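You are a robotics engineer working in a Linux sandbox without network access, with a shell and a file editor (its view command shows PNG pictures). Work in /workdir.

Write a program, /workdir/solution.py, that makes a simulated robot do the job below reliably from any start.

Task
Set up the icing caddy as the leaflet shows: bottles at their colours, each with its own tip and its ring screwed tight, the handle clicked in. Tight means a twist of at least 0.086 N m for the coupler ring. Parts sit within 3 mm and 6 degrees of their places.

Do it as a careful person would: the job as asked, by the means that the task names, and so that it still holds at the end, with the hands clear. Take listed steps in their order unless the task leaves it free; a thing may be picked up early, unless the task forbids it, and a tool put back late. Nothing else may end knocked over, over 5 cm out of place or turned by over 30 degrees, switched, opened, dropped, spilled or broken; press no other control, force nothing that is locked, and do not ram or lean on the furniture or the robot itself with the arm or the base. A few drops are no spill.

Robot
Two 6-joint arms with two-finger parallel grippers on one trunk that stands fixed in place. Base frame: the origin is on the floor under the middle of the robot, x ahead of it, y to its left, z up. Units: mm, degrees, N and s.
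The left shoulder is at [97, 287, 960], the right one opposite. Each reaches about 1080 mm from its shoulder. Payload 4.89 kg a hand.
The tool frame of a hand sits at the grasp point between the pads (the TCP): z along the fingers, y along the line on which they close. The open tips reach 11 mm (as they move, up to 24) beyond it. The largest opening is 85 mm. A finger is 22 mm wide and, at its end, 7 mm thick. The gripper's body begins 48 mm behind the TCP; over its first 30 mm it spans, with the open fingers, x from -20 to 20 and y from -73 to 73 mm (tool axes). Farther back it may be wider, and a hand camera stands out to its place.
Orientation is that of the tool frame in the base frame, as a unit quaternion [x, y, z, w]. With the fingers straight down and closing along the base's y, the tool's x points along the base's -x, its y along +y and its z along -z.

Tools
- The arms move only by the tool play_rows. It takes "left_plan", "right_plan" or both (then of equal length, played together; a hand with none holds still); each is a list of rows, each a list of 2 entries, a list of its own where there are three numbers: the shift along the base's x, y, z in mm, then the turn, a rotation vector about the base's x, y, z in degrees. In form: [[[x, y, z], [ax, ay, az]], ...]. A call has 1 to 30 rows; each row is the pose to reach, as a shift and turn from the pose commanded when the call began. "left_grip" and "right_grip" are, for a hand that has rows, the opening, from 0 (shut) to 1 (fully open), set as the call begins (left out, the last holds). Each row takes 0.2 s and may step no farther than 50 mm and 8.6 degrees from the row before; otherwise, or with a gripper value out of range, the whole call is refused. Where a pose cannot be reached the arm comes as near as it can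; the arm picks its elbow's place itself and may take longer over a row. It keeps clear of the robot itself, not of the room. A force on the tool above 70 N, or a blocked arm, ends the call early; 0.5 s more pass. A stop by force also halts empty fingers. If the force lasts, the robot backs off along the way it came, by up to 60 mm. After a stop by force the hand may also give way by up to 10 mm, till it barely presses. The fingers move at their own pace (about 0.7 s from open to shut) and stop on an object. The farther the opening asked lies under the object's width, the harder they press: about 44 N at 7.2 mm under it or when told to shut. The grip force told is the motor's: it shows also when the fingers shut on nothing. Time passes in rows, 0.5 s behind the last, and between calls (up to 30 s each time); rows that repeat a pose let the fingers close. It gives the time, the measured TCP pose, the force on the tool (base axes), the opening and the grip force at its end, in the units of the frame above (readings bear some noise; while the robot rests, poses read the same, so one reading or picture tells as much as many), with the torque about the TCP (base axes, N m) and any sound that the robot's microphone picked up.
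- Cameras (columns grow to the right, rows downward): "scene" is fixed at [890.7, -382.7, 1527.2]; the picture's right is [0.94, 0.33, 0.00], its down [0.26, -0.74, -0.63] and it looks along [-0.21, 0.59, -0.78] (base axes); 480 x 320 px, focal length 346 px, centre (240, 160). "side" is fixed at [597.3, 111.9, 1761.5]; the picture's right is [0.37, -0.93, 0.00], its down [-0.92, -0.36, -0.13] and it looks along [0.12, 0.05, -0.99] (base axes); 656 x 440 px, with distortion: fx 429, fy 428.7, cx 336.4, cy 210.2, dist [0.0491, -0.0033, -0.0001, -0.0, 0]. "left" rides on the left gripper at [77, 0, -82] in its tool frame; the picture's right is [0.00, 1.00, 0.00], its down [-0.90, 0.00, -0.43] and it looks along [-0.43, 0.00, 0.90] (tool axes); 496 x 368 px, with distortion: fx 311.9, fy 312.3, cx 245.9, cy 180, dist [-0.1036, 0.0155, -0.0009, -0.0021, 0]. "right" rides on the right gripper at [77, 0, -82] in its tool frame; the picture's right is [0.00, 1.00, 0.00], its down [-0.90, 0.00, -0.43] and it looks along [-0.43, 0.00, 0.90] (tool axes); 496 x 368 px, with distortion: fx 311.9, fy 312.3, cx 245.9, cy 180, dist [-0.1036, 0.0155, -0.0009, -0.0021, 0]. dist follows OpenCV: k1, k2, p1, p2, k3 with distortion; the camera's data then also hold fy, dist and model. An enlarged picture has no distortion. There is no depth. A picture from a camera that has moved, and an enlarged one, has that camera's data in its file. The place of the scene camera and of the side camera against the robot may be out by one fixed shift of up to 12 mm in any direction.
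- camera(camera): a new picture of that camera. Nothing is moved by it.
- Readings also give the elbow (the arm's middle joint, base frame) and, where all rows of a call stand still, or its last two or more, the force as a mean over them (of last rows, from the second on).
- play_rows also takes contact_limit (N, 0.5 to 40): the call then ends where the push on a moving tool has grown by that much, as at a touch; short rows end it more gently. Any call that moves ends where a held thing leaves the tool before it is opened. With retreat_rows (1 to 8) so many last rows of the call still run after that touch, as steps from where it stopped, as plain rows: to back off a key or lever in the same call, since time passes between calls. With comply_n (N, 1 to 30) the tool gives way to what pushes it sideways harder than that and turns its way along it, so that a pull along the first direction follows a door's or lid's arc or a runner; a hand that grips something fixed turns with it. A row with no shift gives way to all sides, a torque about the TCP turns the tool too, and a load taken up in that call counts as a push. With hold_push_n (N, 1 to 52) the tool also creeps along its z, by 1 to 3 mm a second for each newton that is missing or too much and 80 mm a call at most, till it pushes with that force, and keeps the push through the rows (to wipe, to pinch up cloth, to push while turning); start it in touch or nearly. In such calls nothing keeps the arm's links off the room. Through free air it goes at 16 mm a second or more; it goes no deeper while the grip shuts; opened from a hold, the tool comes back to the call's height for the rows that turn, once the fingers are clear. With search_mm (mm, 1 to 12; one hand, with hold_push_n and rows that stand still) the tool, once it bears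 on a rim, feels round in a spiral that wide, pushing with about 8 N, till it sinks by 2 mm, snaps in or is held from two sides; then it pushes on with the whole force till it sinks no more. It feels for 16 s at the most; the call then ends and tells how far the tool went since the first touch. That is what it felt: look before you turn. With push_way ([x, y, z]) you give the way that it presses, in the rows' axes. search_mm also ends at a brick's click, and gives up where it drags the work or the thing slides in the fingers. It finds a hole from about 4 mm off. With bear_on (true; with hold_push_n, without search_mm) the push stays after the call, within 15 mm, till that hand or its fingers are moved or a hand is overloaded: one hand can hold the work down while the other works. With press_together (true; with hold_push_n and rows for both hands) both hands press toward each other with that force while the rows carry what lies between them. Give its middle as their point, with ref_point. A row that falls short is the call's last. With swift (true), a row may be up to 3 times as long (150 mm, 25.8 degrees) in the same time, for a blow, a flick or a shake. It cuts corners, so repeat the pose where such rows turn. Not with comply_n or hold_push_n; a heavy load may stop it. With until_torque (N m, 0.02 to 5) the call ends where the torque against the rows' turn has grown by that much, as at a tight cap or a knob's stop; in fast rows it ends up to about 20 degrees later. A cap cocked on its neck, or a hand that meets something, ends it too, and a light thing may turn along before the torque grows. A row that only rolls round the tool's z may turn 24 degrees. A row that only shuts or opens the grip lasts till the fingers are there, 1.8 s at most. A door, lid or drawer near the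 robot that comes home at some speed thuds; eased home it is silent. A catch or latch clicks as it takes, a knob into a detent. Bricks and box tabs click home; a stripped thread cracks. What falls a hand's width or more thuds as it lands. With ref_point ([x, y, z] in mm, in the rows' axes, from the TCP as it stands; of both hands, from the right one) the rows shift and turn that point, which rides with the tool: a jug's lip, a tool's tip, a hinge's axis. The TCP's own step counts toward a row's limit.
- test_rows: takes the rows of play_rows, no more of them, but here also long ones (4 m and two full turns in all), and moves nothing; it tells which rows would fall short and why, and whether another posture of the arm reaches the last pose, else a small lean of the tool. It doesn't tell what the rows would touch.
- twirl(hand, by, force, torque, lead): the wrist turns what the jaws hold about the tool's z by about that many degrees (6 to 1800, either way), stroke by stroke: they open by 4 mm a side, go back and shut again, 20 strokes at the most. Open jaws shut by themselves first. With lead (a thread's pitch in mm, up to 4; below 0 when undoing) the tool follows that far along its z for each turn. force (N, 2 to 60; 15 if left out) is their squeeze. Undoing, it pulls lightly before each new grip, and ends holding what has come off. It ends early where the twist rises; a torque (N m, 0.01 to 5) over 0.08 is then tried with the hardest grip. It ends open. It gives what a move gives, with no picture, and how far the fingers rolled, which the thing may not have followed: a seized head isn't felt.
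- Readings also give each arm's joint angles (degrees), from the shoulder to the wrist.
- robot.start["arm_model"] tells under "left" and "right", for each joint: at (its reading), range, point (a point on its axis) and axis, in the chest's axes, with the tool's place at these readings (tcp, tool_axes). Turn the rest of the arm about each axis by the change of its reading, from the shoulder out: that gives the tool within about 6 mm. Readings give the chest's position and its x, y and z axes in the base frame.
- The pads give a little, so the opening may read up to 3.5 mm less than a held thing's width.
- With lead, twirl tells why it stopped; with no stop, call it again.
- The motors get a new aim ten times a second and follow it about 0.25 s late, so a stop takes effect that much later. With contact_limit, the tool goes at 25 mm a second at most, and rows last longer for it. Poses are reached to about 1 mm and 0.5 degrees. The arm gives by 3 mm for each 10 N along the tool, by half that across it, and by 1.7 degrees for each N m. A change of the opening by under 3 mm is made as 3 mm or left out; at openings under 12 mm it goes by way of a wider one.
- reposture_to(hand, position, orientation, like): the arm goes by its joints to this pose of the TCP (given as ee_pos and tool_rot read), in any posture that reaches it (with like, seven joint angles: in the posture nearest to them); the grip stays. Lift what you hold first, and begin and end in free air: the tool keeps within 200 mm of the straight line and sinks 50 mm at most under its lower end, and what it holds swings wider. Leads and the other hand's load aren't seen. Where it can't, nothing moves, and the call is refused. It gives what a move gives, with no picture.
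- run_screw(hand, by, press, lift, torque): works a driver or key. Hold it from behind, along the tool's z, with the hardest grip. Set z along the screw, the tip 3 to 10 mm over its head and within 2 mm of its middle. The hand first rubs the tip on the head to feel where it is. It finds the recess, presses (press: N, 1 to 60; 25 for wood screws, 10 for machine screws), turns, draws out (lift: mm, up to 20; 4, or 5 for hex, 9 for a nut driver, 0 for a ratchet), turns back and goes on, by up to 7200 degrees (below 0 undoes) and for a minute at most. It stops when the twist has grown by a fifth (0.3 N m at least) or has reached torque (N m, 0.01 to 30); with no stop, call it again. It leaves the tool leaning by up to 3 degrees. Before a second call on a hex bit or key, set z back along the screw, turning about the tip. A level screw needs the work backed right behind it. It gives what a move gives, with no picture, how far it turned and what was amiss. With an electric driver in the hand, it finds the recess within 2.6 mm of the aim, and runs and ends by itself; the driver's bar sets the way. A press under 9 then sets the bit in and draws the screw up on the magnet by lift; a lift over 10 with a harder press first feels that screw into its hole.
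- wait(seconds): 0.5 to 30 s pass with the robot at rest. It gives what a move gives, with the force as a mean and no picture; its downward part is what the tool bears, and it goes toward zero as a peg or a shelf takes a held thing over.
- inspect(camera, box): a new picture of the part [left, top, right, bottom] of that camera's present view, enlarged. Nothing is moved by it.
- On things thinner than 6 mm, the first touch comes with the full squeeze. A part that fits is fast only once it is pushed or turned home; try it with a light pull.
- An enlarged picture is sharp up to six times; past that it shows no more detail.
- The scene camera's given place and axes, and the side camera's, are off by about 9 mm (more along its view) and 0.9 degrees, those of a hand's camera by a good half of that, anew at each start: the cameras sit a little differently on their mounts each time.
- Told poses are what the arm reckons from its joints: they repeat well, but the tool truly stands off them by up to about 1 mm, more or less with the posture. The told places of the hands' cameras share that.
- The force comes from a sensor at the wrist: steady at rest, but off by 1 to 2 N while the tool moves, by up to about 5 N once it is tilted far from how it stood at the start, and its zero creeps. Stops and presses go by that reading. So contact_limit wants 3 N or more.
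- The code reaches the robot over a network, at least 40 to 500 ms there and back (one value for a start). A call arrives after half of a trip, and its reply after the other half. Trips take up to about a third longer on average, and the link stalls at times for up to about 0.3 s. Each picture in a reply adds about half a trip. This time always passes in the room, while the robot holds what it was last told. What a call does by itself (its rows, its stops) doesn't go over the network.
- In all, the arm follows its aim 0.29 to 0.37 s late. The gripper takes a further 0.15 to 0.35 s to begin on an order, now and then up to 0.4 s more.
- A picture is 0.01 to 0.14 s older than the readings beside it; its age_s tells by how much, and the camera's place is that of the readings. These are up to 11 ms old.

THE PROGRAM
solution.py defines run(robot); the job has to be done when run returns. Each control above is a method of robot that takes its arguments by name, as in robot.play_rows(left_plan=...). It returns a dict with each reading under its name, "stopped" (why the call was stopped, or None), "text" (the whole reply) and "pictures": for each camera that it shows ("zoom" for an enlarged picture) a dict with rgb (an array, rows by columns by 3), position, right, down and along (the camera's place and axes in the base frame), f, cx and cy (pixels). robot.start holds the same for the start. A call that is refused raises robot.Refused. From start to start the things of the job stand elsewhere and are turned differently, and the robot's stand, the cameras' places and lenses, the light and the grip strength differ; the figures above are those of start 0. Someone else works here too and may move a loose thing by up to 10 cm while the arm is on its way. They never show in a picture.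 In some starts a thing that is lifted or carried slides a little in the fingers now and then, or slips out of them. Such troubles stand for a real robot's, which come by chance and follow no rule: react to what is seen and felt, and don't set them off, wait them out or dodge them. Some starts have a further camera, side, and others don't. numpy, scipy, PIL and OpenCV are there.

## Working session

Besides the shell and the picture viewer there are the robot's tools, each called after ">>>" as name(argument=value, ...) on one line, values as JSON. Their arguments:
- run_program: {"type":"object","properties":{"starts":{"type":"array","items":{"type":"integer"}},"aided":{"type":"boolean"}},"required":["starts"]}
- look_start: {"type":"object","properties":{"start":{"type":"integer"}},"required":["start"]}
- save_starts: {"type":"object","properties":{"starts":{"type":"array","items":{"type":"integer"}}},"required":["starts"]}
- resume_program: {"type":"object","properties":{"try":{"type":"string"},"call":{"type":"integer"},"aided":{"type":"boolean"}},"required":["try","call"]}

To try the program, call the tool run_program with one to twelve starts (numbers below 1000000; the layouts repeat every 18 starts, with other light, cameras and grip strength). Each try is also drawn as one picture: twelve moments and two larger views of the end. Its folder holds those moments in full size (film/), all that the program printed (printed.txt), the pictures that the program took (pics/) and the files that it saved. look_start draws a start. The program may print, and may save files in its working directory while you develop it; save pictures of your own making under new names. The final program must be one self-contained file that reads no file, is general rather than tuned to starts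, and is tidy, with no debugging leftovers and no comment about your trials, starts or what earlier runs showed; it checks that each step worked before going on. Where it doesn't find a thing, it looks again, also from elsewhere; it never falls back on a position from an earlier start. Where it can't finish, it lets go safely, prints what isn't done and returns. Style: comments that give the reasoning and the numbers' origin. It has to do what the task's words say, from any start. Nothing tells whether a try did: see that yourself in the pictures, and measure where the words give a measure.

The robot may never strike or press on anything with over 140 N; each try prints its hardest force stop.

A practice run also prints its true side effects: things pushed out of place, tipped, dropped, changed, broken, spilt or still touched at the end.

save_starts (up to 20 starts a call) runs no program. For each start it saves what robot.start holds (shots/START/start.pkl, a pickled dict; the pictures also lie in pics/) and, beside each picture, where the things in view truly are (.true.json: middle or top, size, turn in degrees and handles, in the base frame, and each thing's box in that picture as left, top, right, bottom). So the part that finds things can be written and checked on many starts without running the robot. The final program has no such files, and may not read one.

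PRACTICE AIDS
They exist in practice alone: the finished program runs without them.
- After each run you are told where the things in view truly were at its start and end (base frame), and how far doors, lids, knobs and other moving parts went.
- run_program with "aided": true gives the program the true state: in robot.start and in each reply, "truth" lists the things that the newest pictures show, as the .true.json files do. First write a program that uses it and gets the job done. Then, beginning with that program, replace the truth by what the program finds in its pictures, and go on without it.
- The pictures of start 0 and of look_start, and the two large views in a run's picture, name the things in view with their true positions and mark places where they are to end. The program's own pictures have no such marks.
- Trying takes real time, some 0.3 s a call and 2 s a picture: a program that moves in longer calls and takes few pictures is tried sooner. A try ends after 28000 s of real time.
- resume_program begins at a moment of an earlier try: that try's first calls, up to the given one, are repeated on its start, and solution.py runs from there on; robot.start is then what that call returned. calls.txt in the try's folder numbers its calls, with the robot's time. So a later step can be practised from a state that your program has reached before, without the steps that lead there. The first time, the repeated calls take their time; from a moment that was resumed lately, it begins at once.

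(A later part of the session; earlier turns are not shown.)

```bash
cd /workdir && ls && wc -l src/* && cat build.sh && cat src/p1_shapes.py
```

```text
build.sh
data
dev.py
dm.py
dv.py
ed.py
lib0.py
log.txt
mkclose.py
mv.py
pics
runs
shots
slips.py
solution.py
src
src_ctx3
src_ctx4
st.py
start0
t_cal.py
t_close.py
t_col.py
t_find.py
t_find2.py
t_hand.py
t_kin.py
t_m.py
t_mem.py
t_plan.py
t_seat.py
t_show.py
t_sv.py
t_tune1.py
t_tune2.py
t_tune3.py
t_tune4.py
t_vis.py
t_wide.py
t_x.py
tools_montage.py
tune.py
v
  271 src/p1_shapes.py
  335 src/p2_view.py
  198 src/p3_find.py
  158 src/p4_arm.py
  260 src/p5_plan.py
  223 src/p6_bench.py
  312 src/p7_job.py
   39 src/y_collect.txt
  127 src/z_dev.py
 1923 total
#!/bin/bash
# build.sh [final | "{'tip':1}"]
cd /workdir
python - "$1" <<'PY'
import glob,sys
parts=[open(f).read().strip('\n') for f in sorted(glob.glob('src/p*.py'))]
text='\n\n\n'.join(parts)+'\n'
if sys.argv[1]!='final': text+=open('src/z_dev.py').read().replace('{}#DROP',sys.argv[1] or '{}')
open('solution.py','w').write(text)
PY
python -c "import runpy; runpy.run_path('solution.py')" && wc -l solution.py
import collections
import contextlib
import copy
import itertools

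import cv2
import numpy as np
from scipy import ndimage
from scipy.spatial.distance import cdist
from scipy.spatial.transform import Rotation

X, Y, Z = np.eye(3)


# ---------------------------------------------------------------------------------------------
# Poses: 4 x 4 matrices, in mm and degrees
# ---------------------------------------------------------------------------------------------

def unit(v):
    v = np.asarray(v, float)
    return v / np.maximum(np.linalg.norm(v, axis=-1, keepdims=True), 1e-9)


def frame(axes=np.eye(3), at=(0, 0, 0)):
    pose = np.eye(4)
    pose[:3, :3], pose[:3, 3] = axes, at
    return pose


def shift(*by):
    return frame(at=np.ravel(by))


def turn(axis, degrees, about=(0, 0, 0)):
    axes = Rotation.from_rotvec(unit(axis) * degrees, degrees=True).as_matrix()
    return frame(axes, about - axes @ about)


def inverse(pose):
    return frame(pose[:3, :3].T, -pose[:3, :3].T @ pose[:3, 3])


def carry(pose, points):
    return np.asarray(points, float) @ pose[:3, :3].T + pose[:3, 3]


def rotation_vector(pose):
    return Rotation.from_matrix(pose[:3, :3]).as_rotvec(degrees=True)


def angle_between(a, b):
    return np.degrees(np.arccos(np.clip(np.sum(unit(a) * unit(b), -1), -1, 1)))


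def heading(v):
    return np.degrees(np.arctan2(v[1], v[0]))


def wrap(degrees, period=360):
    return (degrees + period / 2) % period - period / 2


def lattice(*ranges):
    return np.stack(np.meshgrid(*ranges, indexing="ij"), -1).reshape(-1, len(ranges)).astype(float)


# ---------------------------------------------------------------------------------------------
# Shapes. A solid tells how far points are from it (for clearance and for what hides what) and
# which edges a camera at `eye` may see of it, as points with tangents.
# ---------------------------------------------------------------------------------------------

def line(a, b, pitch):
    """Points along an edge; its very ends are left out, where other edges meet it."""
    a, b = np.asarray(a, float), np.asarray(b, float)
    n = max(1, int(np.linalg.norm(b - a) / pitch))
    share = (np.arange(n) + 1) / (n + 1)
    return a + share[:, None] * (b - a), np.tile(unit(b - a), (n, 1))


def circle(centre, radius, pitch):
    angle = np.linspace(0, 2 * np.pi, max(10, int(2 * np.pi * radius / pitch)), endpoint=False)
    out = np.c_[np.cos(angle), np.sin(angle), 0 * angle]
    return centre + radius * out, np.cross(Z, out)


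def rectangle(centre, half_u, half_v, pitch):
    corners = [np.add(centre, np.multiply(half_u, i) + np.multiply(half_v, j))
               for i, j in ((-1, -1), (1, -1), (1, 1), (-1, 1))]
    return [line(corners[k - 1], corners[k], pitch) for k in range(4)]


def flanks(a, b, radius, eye, pitch):
    """Both outlines of a round bar from a to b."""
    points, tangents = line(a, b, pitch)
    side = radius * unit(np.cross(tangents, eye - points))
    return [(points + side, tangents), (points - side, tangents)] if radius else [(points, tangents)]


class Block:
    def __init__(self, centre, size, rounding=0.0):
        self.centre, self.rounding = np.array(centre, float), rounding
        self.half = np.array(size) / 2 - rounding

    def distance(self, points):
        q = np.abs(points - self.centre) - self.half
        return np.linalg.norm(np.maximum(q, 0), axis=-1) + np.minimum(q.max(-1), 0) - self.rounding

    def edges(self, eye, pitch):
        corners = lattice((-1, 1), (-1, 1), (-1, 1))
        return [edge for a, b in itertools.combinations(corners, 2) if np.sum(a != b) == 1
                for edge in flanks(self.centre + a * self.half, self.centre + b * self.half,
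                                   self.rounding, eye, pitch)]


class Sheet(Block):
    """A block of which only the upper face is real; the depth stands for whatever props it up."""

    def edges(self, eye, pitch):
        return rectangle(self.centre + self.half * Z, self.half * X, self.half * Y, pitch)


class Bar:
    def __init__(self, a, b, radius):
        self.a, self.b, self.radius = np.array(a, float), np.array(b, float), radius

    def distance(self, points):
        along = self.b - self.a
        share = np.clip((points - self.a) @ along / (along @ along), 0, 1)
        return np.linalg.norm(points - self.a - share[..., None] * along, axis=-1) - self.radius

    def edges(self, eye, pitch):
        return flanks(self.a, self.b, self.radius, eye, pitch)


class Lathe:
    """A profile of (radius, height) pairs turned about an axis; `rims` are its sharp circles."""

    def __init__(self, profile, rims, pose=np.eye(4)):
        self.profile, self.rims, self.pose = np.array(profile, float), rims, pose
        self.back = inverse(pose)

    def distance(self, points):
        local = carry(self.back, points)
        r, z = np.hypot(local[..., 0], local[..., 1]), local[..., 2]
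        nearest, inside = np.full(r.shape, np.inf), np.zeros(r.shape, bool)
        for (r0, z0), (r1, z1) in zip(self.profile, self.profile[1:]):
            dr, dz = r1 - r0, z1 - z0
            share = np.clip(((r - r0) * dr + (z - z0) * dz) / (dr * dr + dz * dz), 0, 1)
            nearest = np.minimum(nearest, (r - r0 - share * dr) ** 2 + (z - z0 - share * dz) ** 2)
            if dz:
                inside ^= ((z0 > z) != (z1 > z)) & (r < r0 + (z - z0) * dr / dz)
        return np.where(inside, -1, 1) * np.sqrt(nearest)

    def edges(self, eye, pitch):
        eye = carry(self.back, eye)
        found = [circle(z * Z, r, pitch) for r, z in self.profile[list(self.rims)]]
        for (r0, z0), (r1, z1) in zip(self.profile, self.profile[1:]):
            if z1 - z0 < 3:
                continue
            # A cone's outline lies where its normal is square to the line of sight.
            cosine = (r0 + (r1 - r0) / (z1 - z0) * (eye[2] - z0)) / max(np.hypot(*eye[:2]), 1e-6)
            if abs(cosine) < 0.9:
                for angle in np.arctan2(eye[1], eye[0]) + np.arccos(cosine) * np.array([-1, 1]):
                    out = np.array([np.cos(angle), np.sin(angle), 0])
                    found.append(line(r0 * out + z0 * Z, r1 * out + z1 * Z, pitch))
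        return [(carry(self.pose, p), t @ self.pose[:3, :3].T) for p, t in found]


class Shape:
    """Solids, drawn edges (`marks`) and, as `bounds`, the corners of a box round it all."""

    def __init__(self, solids, low, high, pitch, marks=()):
        self.solids, self.pitch, self.marks = solids, pitch, list(marks)
        self.box = Block(np.add(low, high) / 2, np.subtract(high, low))
        self.bounds = lattice(*zip(low, high))

    def distance(self, points, exact_within=25):
        result = self.box.distance(points)
        near = result < exact_within
        if near.any() and self.solids:
            result[near] = np.min([solid.distance(points[near]) for solid in self.solids], 0)
        return result

    def edges(self, eye):
        found = self.marks + [edge for solid in self.solids for edge in solid.edges(eye, self.pitch)]
        return np.vstack([p for p, _ in found]), np.vstack([t for _, t in found])


# The parts' dimensions, as measured on them. Each frame has its origin under the part's middle.
POCKET_X = {"pink": 66.0, "green": 0.0, "blue": -66.0}  # caddy: x along it, y to the colour labels
CADDY_TOP, POCKET_FLOOR, LABEL_Y = 40.0, 12.0, 33.0
LEG_X, LEG_DEPTH = 113.0, 20.0      # the handle's legs and the caddy's holes for them
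GRIP_Z, REST_FLOOR = 140.0, 4.0     # the wooden grip over the legs' ends; the ends in the rest
BODY_TOP, NECK_TOP, BOTTLE_TOP = 60.0, 82.0, 91.0
TIP_HEIGHT, RING_HEIGHT, RACK_TOP = 34.0, 17.0, 10.0
RING_STARTS, RING_HOME = 75.0, 69.0  # the ring's lower edge on the bottle: two turns apart
THREAD_PITCH = 3.0
TIP_OF = {"pink": "silver", "green": "gold", "blue": "black"}  # the leaflet's step 3

CADDY = Shape(
    [Block((0, 0, 22), (260, 84, 35))], (-130, -42, 0), (130, 42, 40), 5,
    [edge for x in POCKET_X.values()
     for edge in rectangle((x, LABEL_Y, 40.3), 20.1 * X, 6.6 * Y, 3)
     + rectangle((x, 42.1, 22.8), 20.2 * X, 9.9 * Z, 4)])
BOTTLE = Shape(
    [Block((0, 0, 30.2), (41.2, 41.2, 60.4), 2.5),
     Lathe([(0, 55), (19.5, 55), (19.5, 60.6), (12.7, 68), (12.5, 81.7), (7.8, 81.7), (5.8, 91.3),
            (0, 91.3)], (2, 4, 6))],
    (-21, -21, 0), (21, 21, 91), 3)
RING = Shape(
    [Lathe([(13.4, 0), (17, 0), (17, 15.5), (15.6, 17.1), (9.75, 17.1), (9.75, 14), (13.4, 14),
            (13.4, 0)], (0, 1, 3, 4))],
    (-17, -17, 0), (17, 17, 17), 2.5)
TIPS = {name: Shape(
    [Lathe([(0, 0), (8.2, 0), (11.25, 0), (11.25, 1), (9.2, 1), (8.15, 12.8), (nose, 34.2), (0, 34.2)],
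           (1, 2, 3, 4, 6))],
    (-11, -11, 0), (11, 11, 34), 2) for name, nose in (("silver", 2.0), ("gold", 5.7), ("black", 4.0))}
RACK = Shape(
    [Block((0, 0, 5), (150, 47.4, 10), 2.3)]
    + [Lathe([(0, 9), (6.6, 9), (4.5, 22), (0, 22)], (2,), shift(x, 0, 0)) for x in (-50, 0, 50)],
    (-75, -24, 0), (75, 24, 22), 4)
REST = Shape([Block((0, 0, 16.5), (270.4, 50.4, 33))], (-135, -25, 0), (135, 25, 34), 6)
LEAFLET = Shape([Sheet((0, 0, -20), (421, 300, 40))], (-210, -150, -40), (210, 150, 0), 10)
LEAFLET_STANCE = shift(0, 0, 4) @ turn(X, 60.2) @ shift(0, 150, 0)  # it leans back from its lower edge
HANDLE = Shape(
    [Lathe([(0, -50), (9.5, -50), (10.9, -48), (10.9, 48), (9.5, 50), (0, 50)], (1, 4),
           shift(0, 0, GRIP_Z) @ turn(Y, 90)),
     Bar((-97, 0, GRIP_Z), (97, 0, GRIP_Z), 4)]
    + [Bar((s * x0, 0, z0), (s * x1, 0, z1), 4) for s in (-1, 1)
       for x0, z0, x1, z1 in ((LEG_X, 4, LEG_X, 123), (LEG_X, 123, 108, 135), (108, 135, 97, GRIP_Z))],
    (-118, -11, 0), (118, 11, 151), 5)


def tipped(shape, tilt, lowest):
    """The shape tipped over about its y, its middle over the origin and `lowest` on the ground."""
    pose = turn(Y, tilt) @ shift(-shape.box.centre)
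    return shift(0, 0, -carry(pose, lowest)[2]) @ pose


def fallen_tip(shape):
    """A fallen tip lies on its flange and on its nose, or on its waist if that touches first."""
    flange, waist, nose = shape.solids[0].profile[[3, 5, 6]]
    slope = min((flange[0] - r) / (z - flange[1]) for r, z in (waist, nose))
    return tipped(shape, 90 + np.degrees(np.arctan(slope)), (flange[0], 0, flange[1]))


LYING = {BOTTLE: tipped(BOTTLE, 90, (20.6, 0, 30)), RING: tipped(RING, 90, (17, 0, 8)),
         **{shape: fallen_tip(shape) for shape in TIPS.values()}}
RING_FLIPPED = tipped(RING, 180, (0, 0, RING_HEIGHT))


class Thing:
    def __init__(self, name, shape, pose):
        self.name, self.shape, self.pose = name, shape, pose

    @property
    def middle(self):
        return carry(self.pose, self.shape.box.centre)

    @property
    def tilt(self):
        return angle_between(self.pose[:3, 2], Z)

    def at(self, pose):
        return Thing(self.name, self.shape, pose)

    def distance(self, points, exact_within=25):
        return self.shape.distance(carry(inverse(self.pose), points), exact_within)
```

```bash
cd /workdir && cat src/p2_view.py
```

```text
# ---------------------------------------------------------------------------------------------
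# The hand and its camera (tool frame)
# ---------------------------------------------------------------------------------------------

CAMERA_TILT = 25.5  # the camera looks this far from the tool's z, towards the fingers
NOMINAL_MOUNT = shift(77, 0, -82) @ turn(Y, -CAMERA_TILT) @ turn(Z, 90)


def finger_reach(opening):
    """How far the fingers' ends lie beyond the TCP; they swing forward as they shut."""
    return np.interp(opening, (0, 20, 34, 45, 60, 85), (23.8, 24.1, 23.1, 21.8, 19.0, 10.8))


def finger_parts(opening):
    """Corners of each finger's pad, of the metal behind it and of its links."""
    inner, end = opening / 2, finger_reach(opening)
    pad = lattice((-11, 11), (inner, inner + 7), (end - 38, end))
    back = lattice((-8, 8), (inner + 7, inner + 14), (end - 40, end - 8))
    links = np.vstack([lattice((-19, 19), (inner + 1, inner + 16), (end - 37,)),
                       lattice((-15, 15), (inner + 32,), (end - 44,)),
                       lattice((-19, 19), (8, 68), (-72,))])
    return [part * (1, side, 1) for part in (pad, back, links) for side in (-1, 1)]


def pad_edges(side):
    """The clear edges of a fully open finger's pad: of its light flank and of its dark face."""
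    corners = np.array([(10.1, 50.0, -26), (10.1, 50.0, 9.1), (10.1, 43.1, 9.1), (10.1, 44.8, -26),
                        (10.1, 44.8, 9.1), (5.0, 43.1, 12.0), (-11.7, 43.1, 12.0), (-11.7, 43.1, -24)])
    corners *= (1, side, 1)
    return [line(corners[a], corners[b], 1.2) for a, b in ((0, 1), (1, 2), (3, 4), (5, 6), (6, 7))]


OPEN_PADS = Thing("pads", Shape([], (0, 0, 0), (0, 0, 0), 1, pad_edges(-1) + pad_edges(1)), np.eye(4))


class Eye:
    """What is learnt about one hand's camera: how it sits, and the bench's grey in its pictures."""

    def __init__(self):
        self.mount, self.grey, self.calibrated = NOMINAL_MOUNT, None, False


class View:
    """One picture from a hand, with the tool's pose and opening as it was taken."""

    def __init__(self, picture, tool, opening, eye):
        self.picture, self.rgb = picture, picture["rgb"]
        self.tool, self.opening, self.eye = tool, opening, eye
        self.focal = np.array([picture["f"], picture.get("fy", picture["f"])])
        self.centre = np.array([picture["cx"], picture["cy"]]) - 0.5  # pixel 0 spans 0 to 1
        self.dist = picture.get("dist")
        self.size = np.array(self.rgb.shape[1::-1])
        self.cache, self.known = {}, ()

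    def without(self, things):
        """The same picture with the things masked out, to look for what they don't explain."""
        other = copy.copy(self)
        other.known, other.cache = tuple(things), collections.ChainMap({}, self.cache)
        return other

    @property
    def pose(self):
        return self.tool @ self.eye.mount

    def project(self, points, pose=None):
        local = carry(inverse(self.pose if pose is None else pose), points)
        xy = local[..., :2] / np.maximum(local[..., 2:], 1.0)
        if self.dist is not None:
            k1, k2, p1, p2, k3 = self.dist
            x, y = xy[..., 0], xy[..., 1]
            r2 = np.minimum(x * x + y * y, 2.0)  # the polynomial holds only inside the picture
            radial = 1 + r2 * (k1 + r2 * (k2 + r2 * k3))
            xy = np.stack([x * radial + 2 * p1 * x * y + p2 * (r2 + 2 * x * x),
                           y * radial + p1 * (r2 + 2 * y * y) + 2 * p2 * x * y], -1)
        return xy * self.focal + self.centre

    def pixels_per_mm(self, point):
        return self.focal[0] / max(carry(inverse(self.pose), point)[2], 20.0)

    def cached(self, key, make):
        if key not in self.cache:
            self.cache[key] = make()
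        return self.cache[key]

    def room_mask(self):
        """1 where the picture shows the room, 0 on the hand's own fingers and along the border."""
        def make():
            mask = np.ones(self.rgb.shape[:2], np.uint8)
            for part in [] if self.opening is None else finger_parts(self.opening):
                between = np.vstack([part * s + part[k] * (1 - s)
                                     for k in range(len(part)) for s in (0.33, 1)])
                cv2.fillConvexPoly(mask, self.hull(carry(self.tool, between)), 0)
            margin = int(0.8 * self.pixels_per_mm(self.tool[:3, 3])) + 1
            return cv2.erode(mask, np.ones((2 * margin + 1,) * 2, np.uint8), borderValue=0)
        return self.cached(("room", self.eye.calibrated), make)

    def mask(self):
        """The room's mask, less the things that are known."""
        def make():
            mask = self.room_mask().copy()
            for thing in self.known:
                edges = thing.shape.edges(carry(inverse(thing.pose), self.pose[:3, 3]))[0]
                hull = self.hull(carry(thing.pose, edges))
                cv2.polylines(cv2.fillConvexPoly(mask, hull, 0), [hull], True, 0, 7)
            return mask
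        return self.cached(("mask", self.known), make) if self.known else self.room_mask()

    def hull(self, points):
        return cv2.convexHull(self.project(points).clip(-5000, 5000).astype(np.int32))

    def shows(self, pixels):
        return sample(self.mask(), pixels) > 0

    def colour(self):
        """The picture in units of the bench's grey, which takes out brightness and colour cast."""
        return self.cached("colour", lambda: self.blurred(0.7))

    def blurred(self, blur):
        return cv2.GaussianBlur((self.rgb / self.eye.grey).astype("f4"), (0, 0), blur)

    def looks(self, name):
        """How much, from 0 to 1, each pixel looks like the named colour."""
        key = ("looks", name, self.known if name in ("busy", "calm") else ())
        return self.cached(key, lambda: colour_class(self, name).astype("f4"))

    def slopes(self, blur):
        """The colour gradient's products (xx, xy, yy), scaled so that a step reads as its height."""
        def make():
            image = np.sqrt(self.blurred(blur)) * float(2.5 * np.hypot(blur, 0.8))
            gx, gy = (cv2.Sobel(image, -1, i, 1 - i) / 8 for i in (1, 0))
            products = np.dstack([(gx * gx).sum(2), (gx * gy).sum(2), (gy * gy).sum(2)])
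            return products * self.room_mask()[..., None]
        return self.cached(("slopes", blur), make)


def ramp(values, none, full):
    return np.clip((values - none) / (full - none), 0, 1)


HUES = {"pink": -32, "green": 114, "blue": -155, "wood": 38, "gold": 48}  # measured on the parts


def colour_class(view, name):
    """Hue and saturation are taken from logarithms, where shade doesn't change them.

    Against the bench (brightness 0.8 to 1.4), white parts measure 1.5 to 2.7 and the black tip
    about 0.4. Coloured parts have a saturation of 0.3 to 1.1, grey ones of less than 0.15.
    """
    image = view.colour()
    red, green, blue = np.moveaxis(np.log(image + 0.01), -1, 0)
    bright, coloured = image.max(2), ramp(np.ptp([red, green, blue], axis=0), 0.16, 0.32)
    if name in HUES:
        hue = np.degrees(np.arctan2((green - blue) * 0.866, red - (green + blue) / 2))
        return coloured * ramp(abs(wrap(hue - HUES[name])), 32, 18) * ramp(bright, 0.3, 0.5)
    if name in ("busy", "calm"):  # the silver tip mirrors the bench; only its sharp detail shows it
        xx, _, yy = np.moveaxis(view.slopes(1.0), -1, 0)
        busy = ramp(cv2.GaussianBlur(np.sqrt(xx + yy).clip(0, 0.4) * view.mask(), (0, 0), 2.5), 0.05, 0.2)
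        return busy if name == "busy" else 1 - busy
    white = (1 - coloured) * ramp(bright, 1.3, 1.6)
    return {"white": white, "not white": 1 - white, "black": ramp(bright, 0.65, 0.45),
            "silver": (1 - coloured) * ramp(bright, 0.3, 0.5) * ramp(bright, 2.1, 1.5),
            "clutter": np.maximum(ramp(bright, 1.6, 1.8), coloured * ramp(bright, 0.6, 0.8))}[name]


def sample(image, pixels):
    """The image's values at any array of pixel positions; 0 outside it."""
    flat = np.asarray(pixels, "f4").reshape(-1, 2).clip(-9, 9000)
    rows = np.resize(flat, (len(flat) // 1024 + 1, 1024, 2))  # remap wants a picture-like array
    values = cv2.remap(image, rows, None, cv2.INTER_LINEAR).reshape((-1,) + image.shape[2:])
    return values[:len(flat)].reshape(np.shape(pixels)[:-1] + image.shape[2:])


# ---------------------------------------------------------------------------------------------
# Fitting a shape's edges to pictures
# ---------------------------------------------------------------------------------------------

SIGHT_STEPS = np.cumsum(np.linspace(0.8, 14, 22))  # finer near the edge, out to 160 mm


def hidden(points, eye, things):
    """Which points the things hide from a camera at `eye`."""
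    way = points[:, None] + SIGHT_STEPS[:, None] * unit(eye - points)[:, None]
    result = np.zeros(len(points), bool)
    if len(points):
        low, high = way.min((0, 1)), way.max((0, 1))
        for thing in things:
            corners = carry(thing.pose, thing.shape.bounds)
            if np.all(corners.min(0) < high) and np.all(corners.max(0) > low):
                result |= (thing.distance(way, 0) < -0.2).any(1)
    return result


def seen_edges(thing, view, others=()):
    """The thing's edge points that the view should show, and their normals in the picture."""
    eye = view.pose[:3, 3]
    points, tangents = thing.shape.edges(carry(inverse(thing.pose), eye))
    points, tangents = carry(thing.pose, points), tangents @ thing.pose[:3, :3].T
    pixels = view.project(points)
    along = view.project(points + 0.1 * tangents) - pixels
    keep = view.shows(pixels)
    keep[keep] = ~hidden(points[keep], eye, [thing, *others])
    return points[keep], unit(along[keep])[:, ::-1] * (1, -1)


def edge_evidence(view, pixels, normals, blur):
    """Near 1 on a clear edge of that direction, 0 on a plain surface, below 0 across an edge."""
    xx, xy, yy = np.moveaxis(sample(view.slopes(blur), pixels), -1, 0)
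    across = xx * normals[:, 0] ** 2 + 2 * xy * normals[:, 0] * normals[:, 1] + yy * normals[:, 1] ** 2
    across, along = np.sqrt(np.maximum(across, 0)), np.sqrt(np.maximum(xx + yy - across, 0))
    grain = max(0.08 / blur, 0.04)  # a few times what plain bench shows at that blur
    return (across - along) / (across + along + grain)


def matches(thing, views, others, offsets, slack):
    """Mean edge evidence for the thing at each of the offsets, give or take `slack` mm."""
    total, count = np.zeros(len(offsets)), 10.0  # a few edge points alone are not to convince
    for view in views:
        points, normals = seen_edges(thing, view, others)
        if len(points):
            scale = view.pixels_per_mm(thing.middle)
            blur = 1.5 ** round(np.log(max(1.0, slack * scale)) / np.log(1.5))
            # Points that crowd together, as on a rim seen edge on, share one vote.
            flat = view.project(points) / (scale * thing.shape.pitch)
            votes = 1 / np.exp(-2 * cdist(flat, flat, "sqeuclidean")).sum(1)
            total += edge_evidence(view, view.project(points + offsets[:, None]), normals, blur) @ votes
            count += votes.sum()
    return total / count


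def match(thing, views, others=()):
    return matches(thing, views, others, np.zeros((1, 3)), 0.4)[0]


def nearest_edges(view, pixels, normals, reach):
    """For each pixel, the way along its normal to the likeliest edge, and that edge's weight."""
    steps = np.arange(-np.ceil(reach) - 2, np.ceil(reach) + 2.1, 0.5)
    across = pixels[:, None] + steps[:, None] * normals[:, None]
    aside = normals[:, None, ::-1] * (1.5, -1.5)
    profile = sum(sample(view.colour(), across + k * aside) for k in (-1, 0, 1)) / 3
    slope = np.linalg.norm(profile[:, 4:] - profile[:, :-4], axis=-1)
    slope *= view.shows(across)[:, 2:-2]
    steps = steps[2:-2]
    inner = slope[:, 1:-1]
    peaks = np.sqrt(inner) * (inner >= slope[:, :-2]) * (inner > slope[:, 2:])
    k = 1 + np.argmax(peaks * np.exp(-(steps[1:-1] / reach) ** 2), 1)
    before, top, after = (slope[np.arange(len(k)), k + d] for d in (-1, 0, 1))
    between = np.clip(0.5 * (after - before) / np.maximum(2 * top - before - after, 1e-6), -1, 1)
    return steps[k] + 0.5 * between, peaks.any(1) * top ** 2 / (top ** 2 + 0.08 ** 2)


def nudge(pose, ways, amounts, pivot):
    """The pose moved along and turned about axes: `ways` holds (is it a turn, axis) pairs."""
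    for (turns, axis), amount in zip(ways, amounts):
        pose = (turn(axis, amount, pivot) if turns else shift(amount * axis)) @ pose
    return pose


SLIDE = [(False, X), (False, Y)]
SWIVEL = SLIDE + [(True, Z)]
RISE = [(False, Z)]
TILT = [(True, X), (True, Y)]
ANY_WAY = SWIVEL + RISE + TILT


def edge_equations(thing, view, ways, mount_ways, others, within):
    """Per edge point: how it moves with each way, how far the picture's edge is, and a weight."""
    points, normals = seen_edges(thing, view, others)
    if not len(points):
        return np.zeros((0, len(ways) + len(mount_ways) + 2))
    pixels = view.project(points)
    reach = max(within * view.pixels_per_mm(thing.middle), 1.5)
    miss, weight = nearest_edges(view, pixels, normals, reach)
    moved = [view.project(carry(nudge(np.eye(4), [way], [0.01], thing.middle), points)) for way in ways]
    moved += [view.project(points, view.pose @ nudge(np.eye(4), [way], [0.01], 0 * Z))
              for way in mount_ways]
    rates = [((m - pixels) * normals).sum(1) / 0.01 for m in moved]
    return np.column_stack([np.array(rates + [miss]).T / reach, weight])


def solve_robustly(equations):
    """Least squares with Cauchy weights, so that stray edges lose their say."""
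    rates, misses, weights = equations[:, :-2], equations[:, -2], equations[:, -1]
    step = np.zeros(rates.shape[1])
    for _ in range(5):
        w = weights / (1 + ((misses - rates @ step) / 0.35) ** 2)
        step = np.linalg.solve(rates.T @ (w[:, None] * rates) + 0.02 * np.eye(len(step)),
                               rates.T @ (w * misses))
    return step


def fit(thing, views, ways, others=(), reach=3.0):
    """The thing moved, in the given ways, until its edges lie on the pictures' edges.

    Edges are sought within `reach` mm, then ever nearer.
    """
    for within in np.geomspace(reach, 0.6, 7):
        step = solve_robustly(np.vstack([edge_equations(thing, view, ways, [], others, within)
                                         for view in views]))
        thing = thing.at(nudge(thing.pose, ways, step, thing.middle))
    return thing


def finger_gauge(views):
    """A picture of the open fingers alone, in the tool's frame: the room blurs away in the median."""
    alone = dict(views[0].picture, rgb=np.median([view.rgb for view in views], 0))
    return View(alone, np.eye(4), None, views[0].eye)


def calibrate_on_fingers(views):
    """Shifts the camera's mount till the pads are where the pictures show them."""
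    pads, gauge, eye = OPEN_PADS, finger_gauge(views), views[0].eye
    offsets = lattice(*[np.arange(-18, 18.1, 1.5)] * 3)  # thrice the error that the mount may have
    seen = pads.at(shift(offsets[np.argmax(matches(pads, [gauge], (), offsets, slack=0.8))]))
    seen = fit(seen, [gauge], SLIDE + RISE, reach=1.5)
    eye.mount, eye.calibrated = inverse(seen.pose) @ eye.mount, True
    return match(pads, [gauge])


def calibrate_on_thing(thing, views, gauge_views, others=()):
    """Solves for the whole mount and an upright thing's pose together; returns the thing.

    The pads fix where the camera is; the thing, seen from well-turned poses, fixes how it is turned.
    """
    pads, gauge, ways = OPEN_PADS, finger_gauge(gauge_views), SWIVEL + RISE
    for within in np.geomspace(4, 0.6, 9):
        on_pads = edge_equations(pads, gauge, ways, ANY_WAY, (), min(within, 1))
        on_pads[:, :len(ways)] = 0
        step = solve_robustly(np.vstack(
            [on_pads] + [edge_equations(thing, view, ways, ANY_WAY, others, within) for view in views]))
        thing = thing.at(nudge(thing.pose, ways, step[:len(ways)], thing.middle))
        gauge.eye.mount = gauge.eye.mount @ nudge(np.eye(4), ANY_WAY, step[len(ways):], 0 * Z)
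    return thing
```

```bash
cd /workdir && cat src/p3_find.py
```

```text
# ---------------------------------------------------------------------------------------------
# Finding things: a rough search by colour over the whole bench, then a check by their edges
# ---------------------------------------------------------------------------------------------

def headings(pose, step, period=360):
    return [turn(Z, angle) @ pose for angle in np.arange(0, period, step)]


def outline(half_x, half_y, z):
    return np.vstack([points for points, _ in rectangle(z * Z, half_x * X, half_y * Y, 25)])


class Kind:
    """A kind of thing: its shape, the poses it rests in, and the colours at some of its points."""

    def __init__(self, name, shape, stances, spots):
        self.name, self.shape, self.stances, self.spots = name, shape, stances, spots


def bottle_kind(colour):
    return Kind(colour + " bottle", BOTTLE,
                headings(np.eye(4), 15, 90) + headings(LYING[BOTTLE], 15),
                [(colour, lattice((-17, 17), (-17, 17), (8, 32, 56))), ("white", [(0, 0, 76), (0, 0, 88)])])


def ring_kinds(colour):
    """The rings are all alike; each is named after the bottle that it will go on."""
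    flat = [("white", circle(17 * Z, 13, 8)[0]), ("not white", circle(8 * Z, 28, 12)[0])]
    flipped = [("white", circle(0 * Z, 15, 8)[0]), flat[1]]
    on_edge = [("white", lattice((-15, -7), (-7, 7), (3, 14))),
               ("not white", np.r_[lattice((0,), (-28, 28), (0, 17)), lattice((0,), (-12, 12), (-20, 37))])]
    return [Kind(colour + " ring", RING, stances, spots) for stances, spots in
            (([np.eye(4)], flat), ([RING_FLIPPED], flipped), (headings(LYING[RING], 15), on_edge))]


def tip_kind(finish):
    shape, inside = TIPS[finish], lattice((-4, 4), (-4, 4), (4, 12, 20))
    return Kind(finish + " tip", shape, [np.eye(4)] + headings(LYING[shape], 15),
                [("busy", inside), (finish, inside), ("calm", circle(15 * Z, 34, 20)[0])])


KINDS = [
    Kind("caddy", CADDY, headings(np.eye(4), 4),
         [(colour, lattice((x - 12, x, x + 12), (LABEL_Y,), (CADDY_TOP,))) for colour, x in POCKET_X.items()]
         + [("wood", lattice((-122, -100, 100, 122), (-32, 32), (CADDY_TOP,)))]),
    Kind("leaflet", LEAFLET, headings(LEAFLET_STANCE, 3),
         [("white", np.r_[lattice(range(-200, 201, 50), (-143,), (0,)), lattice((-203, 203), (-110, -70), (0,))]),
          ("not white", lattice(range(-200, 201, 50), (-162,), (8,))),
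          ("not white", lattice((-228, 228), (-140, -110), (0,)))]),
    Kind("rest", REST, headings(np.eye(4), 3, 180),
         [("white", outline(128, 18, 33)), ("not white", outline(150, 46, 33))]),
    Kind("rack", RACK, headings(np.eye(4), 5, 180),
         [("white", outline(68, 17, RACK_TOP)), ("not white", outline(84, 33, RACK_TOP))]),
    *map(bottle_kind, POCKET_X),
    *itertools.chain(*map(ring_kinds, POCKET_X)),
    *map(tip_kind, ("black", "gold", "silver"))]


def kinds(name):
    return [kind for kind in KINDS if kind.name == name]


def colour_agreement(kind, thing, views, others, skip=()):
    """The product, over the kind's colours, of how well the thing's points show them."""
    score = 1.0
    for name, points in [spot for spot in kind.spots if spot[0] not in skip]:
        points, total, count = carry(thing.pose, points), 0.0, 1e-6
        for view in views:
            pixels = view.project(points)
            shown = view.shows(pixels) & ~hidden(points, view.pose[:3, 3], others)
            total, count = total + sample(view.looks(name), pixels[shown]).sum(), count + shown.sum()
        score *= total / count
    return score


class Overview:
    """Wide views, laid over a level grid: how each cell looks at a given height."""
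    CELL = 4.0

    def __init__(self, views, low, high):
        self.views, self.low = views, np.array(low, float)
        self.cells = np.stack(np.meshgrid(*[np.arange(a, b, self.CELL) for a, b in zip(low, high)],
                                          indexing="ij"), -1)
        self.pixels, self.layers = {}, {}

    def without(self, things):
        other = copy.copy(self)
        other.views, other.layers = [view.without(things) for view in self.views], {}
        return other

    def points(self, height):
        return np.dstack([self.cells, np.full(self.cells.shape[:2], height)])

    def layer(self, name, height):
        level = int(round(height / self.CELL))
        if level not in self.pixels:
            self.pixels[level] = [view.project(self.points(level * self.CELL)).astype("f4") for view in self.views]
        if (name, level) not in self.layers:
            total, count = 0.0, 0.3  # the 0.3 makes several views that agree count for more than one
            for view, pixels in zip(self.views, self.pixels[level]):
                shown = view.shows(pixels)
                total, count = total + sample(view.looks(name), pixels) * shown, count + shown
            self.layers[name, level] = (total / count).astype("f4")
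        return self.layers[name, level]

    def colour_score(self, kind, stance):
        """For each cell, how well the colours agree with the kind resting there in that stance."""
        score = 1.0
        for name, points in kind.spots:
            score = score * sum(np.roll(self.layer(name, z), (-round(x / self.CELL), -round(y / self.CELL)), (0, 1))
                                for x, y, z in carry(stance, points)) / len(points)
        return score

    def candidates(self, kind, level, allowed=True):
        """Places where the kind may rest at that level, best first: (colour score, likely poses)."""
        stances = [shift(0, 0, level) @ stance for stance in kind.stances]
        scores = np.array([self.colour_score(kind, stance) for stance in stances])
        best = scores.max(0) * allowed
        peaks = np.argwhere((best == ndimage.maximum_filter(best, 5)) & (best > 0.05))
        return [(best[i, j], [shift(*self.cells[i, j], 0) @ stances[k]
                              for k, score in enumerate(scores[:, i, j]) if k == 0 or score > 0.6 * best[i, j]])
                for i, j in sorted(peaks, key=lambda peak: -best[tuple(peak)])]


def nearest_views(views, point, count=5):
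    showing = [view for view in views if view.shows(view.project(point))]
    return sorted(showing, key=lambda view: -view.pixels_per_mm(point))[:count]


def buried(thing, others):
    """Whether the thing would stand partly inside another."""
    points = carry(thing.pose, thing.shape.edges(1000 * X)[0])
    return any(np.mean(other.distance(points, 0) < -2) > 0.1 for other in others if other.shape is not CADDY)


def slid(thing, views, others, span, step):
    """The thing where its edges match best within `span` mm on the level, and that match."""
    offsets = lattice(*[np.arange(-span, span + 0.1, step)] * 2, (0,))
    scores = matches(thing, views, others, offsets, slack=0.6 * step)
    return scores.max(), thing.at(shift(offsets[scores.argmax()]) @ thing.pose)


def settle(kind, poses, views, others, span=10, tries=1):
    """The kind's best edge fit near the given resting poses, and its score."""
    things = [Thing(kind.name, kind.shape, pose) for pose in poses]
    size, fits = kind.shape.box.half.max(), [(0.0, things[0])]
    views = nearest_views(views, things[0].middle) if size < 80 else views
    rough = sorted([slid(thing, views, others, span, 2) for thing in things if views], key=lambda entry: -entry[0])
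    for _, thing in rough[:tries]:
        thing = fit(slid(thing, views, others, 6, 1)[1], views, SWIVEL, others, reach=1.5 + 0.04 * size)
        if not buried(thing, others):
            fits.append((match(thing, views, others), thing))
    return max(fits, key=lambda entry: entry[0])


class Clutter:
    """Light or coloured things of unknown shape on the bench, such as the neighbouring job's.

    Only their ground plan is known, so they count as rising steeply from their outline.
    """
    name = "clutter"

    def __init__(self, overview, level):
        covered = overview.layer("clutter", level) > 0.55
        covered = ndimage.binary_fill_holes(ndimage.binary_closing(np.pad(covered, 8, "edge"), iterations=3))
        covered = ndimage.binary_opening(covered, np.ones((12, 12)))[8:-8, 8:-8]  # drops what is ring-sized
        self.inside = (ndimage.distance_transform_edt(covered)
                       - ndimage.distance_transform_edt(~covered) if covered.any() else np.full(covered.shape, -99.0)) * overview.CELL
        self.low, self.level = overview.low, level

    def depth(self, points):
        """How far inside the outline the points lie, seen from above."""
        cells = (points[..., :2] - self.low) / Overview.CELL
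        return ndimage.map_coordinates(self.inside, np.moveaxis(cells, -1, 0), order=1, mode="nearest")

    def distance(self, points, exact_within=None):
        depth, height = self.depth(points), points[..., 2] - self.level
        return np.maximum.reduce([-depth, (height - 15 - 3 * depth) / np.hypot(1, 3), height - 270])


def apart(found):
    """The (score, thing) entries, best first, less those at the place of a better one."""
    found = sorted(found, key=lambda entry: -entry[0])
    return [(score, thing) for k, (score, thing) in enumerate(found)
            if all(np.linalg.norm(thing.middle - better.middle) > 15 for _, better in found[:k])]


def find(kind, views, overview, level, others, allowed, count=1):
    """The likeliest things of that kind, best first, each with a score from edges and colours."""
    seeds = overview.candidates(kind, level, allowed)[:count + 3]
    fits = [settle(kind, poses, views, others, tries=3) for colour, poses in seeds if colour > 0.4 * seeds[0][0]]
    for rack in others:
        if rack.shape is RACK and kind.shape in TIPS.values():  # tips may stand anywhere on it
            fits += [settle(kind, [rack.pose @ shift(x, 0, RACK_TOP)], views, others, span=26)
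                     for x in (-50, 0, 50)]
    small = [other for other in others if other.shape.box.half.max() < 20]
    return apart([(edges * np.sqrt(colour_agreement(kind, thing, views, others)), thing) for edges, thing in fits
                  if all(np.linalg.norm(thing.middle - other.middle) > 15 for other in small)])
```

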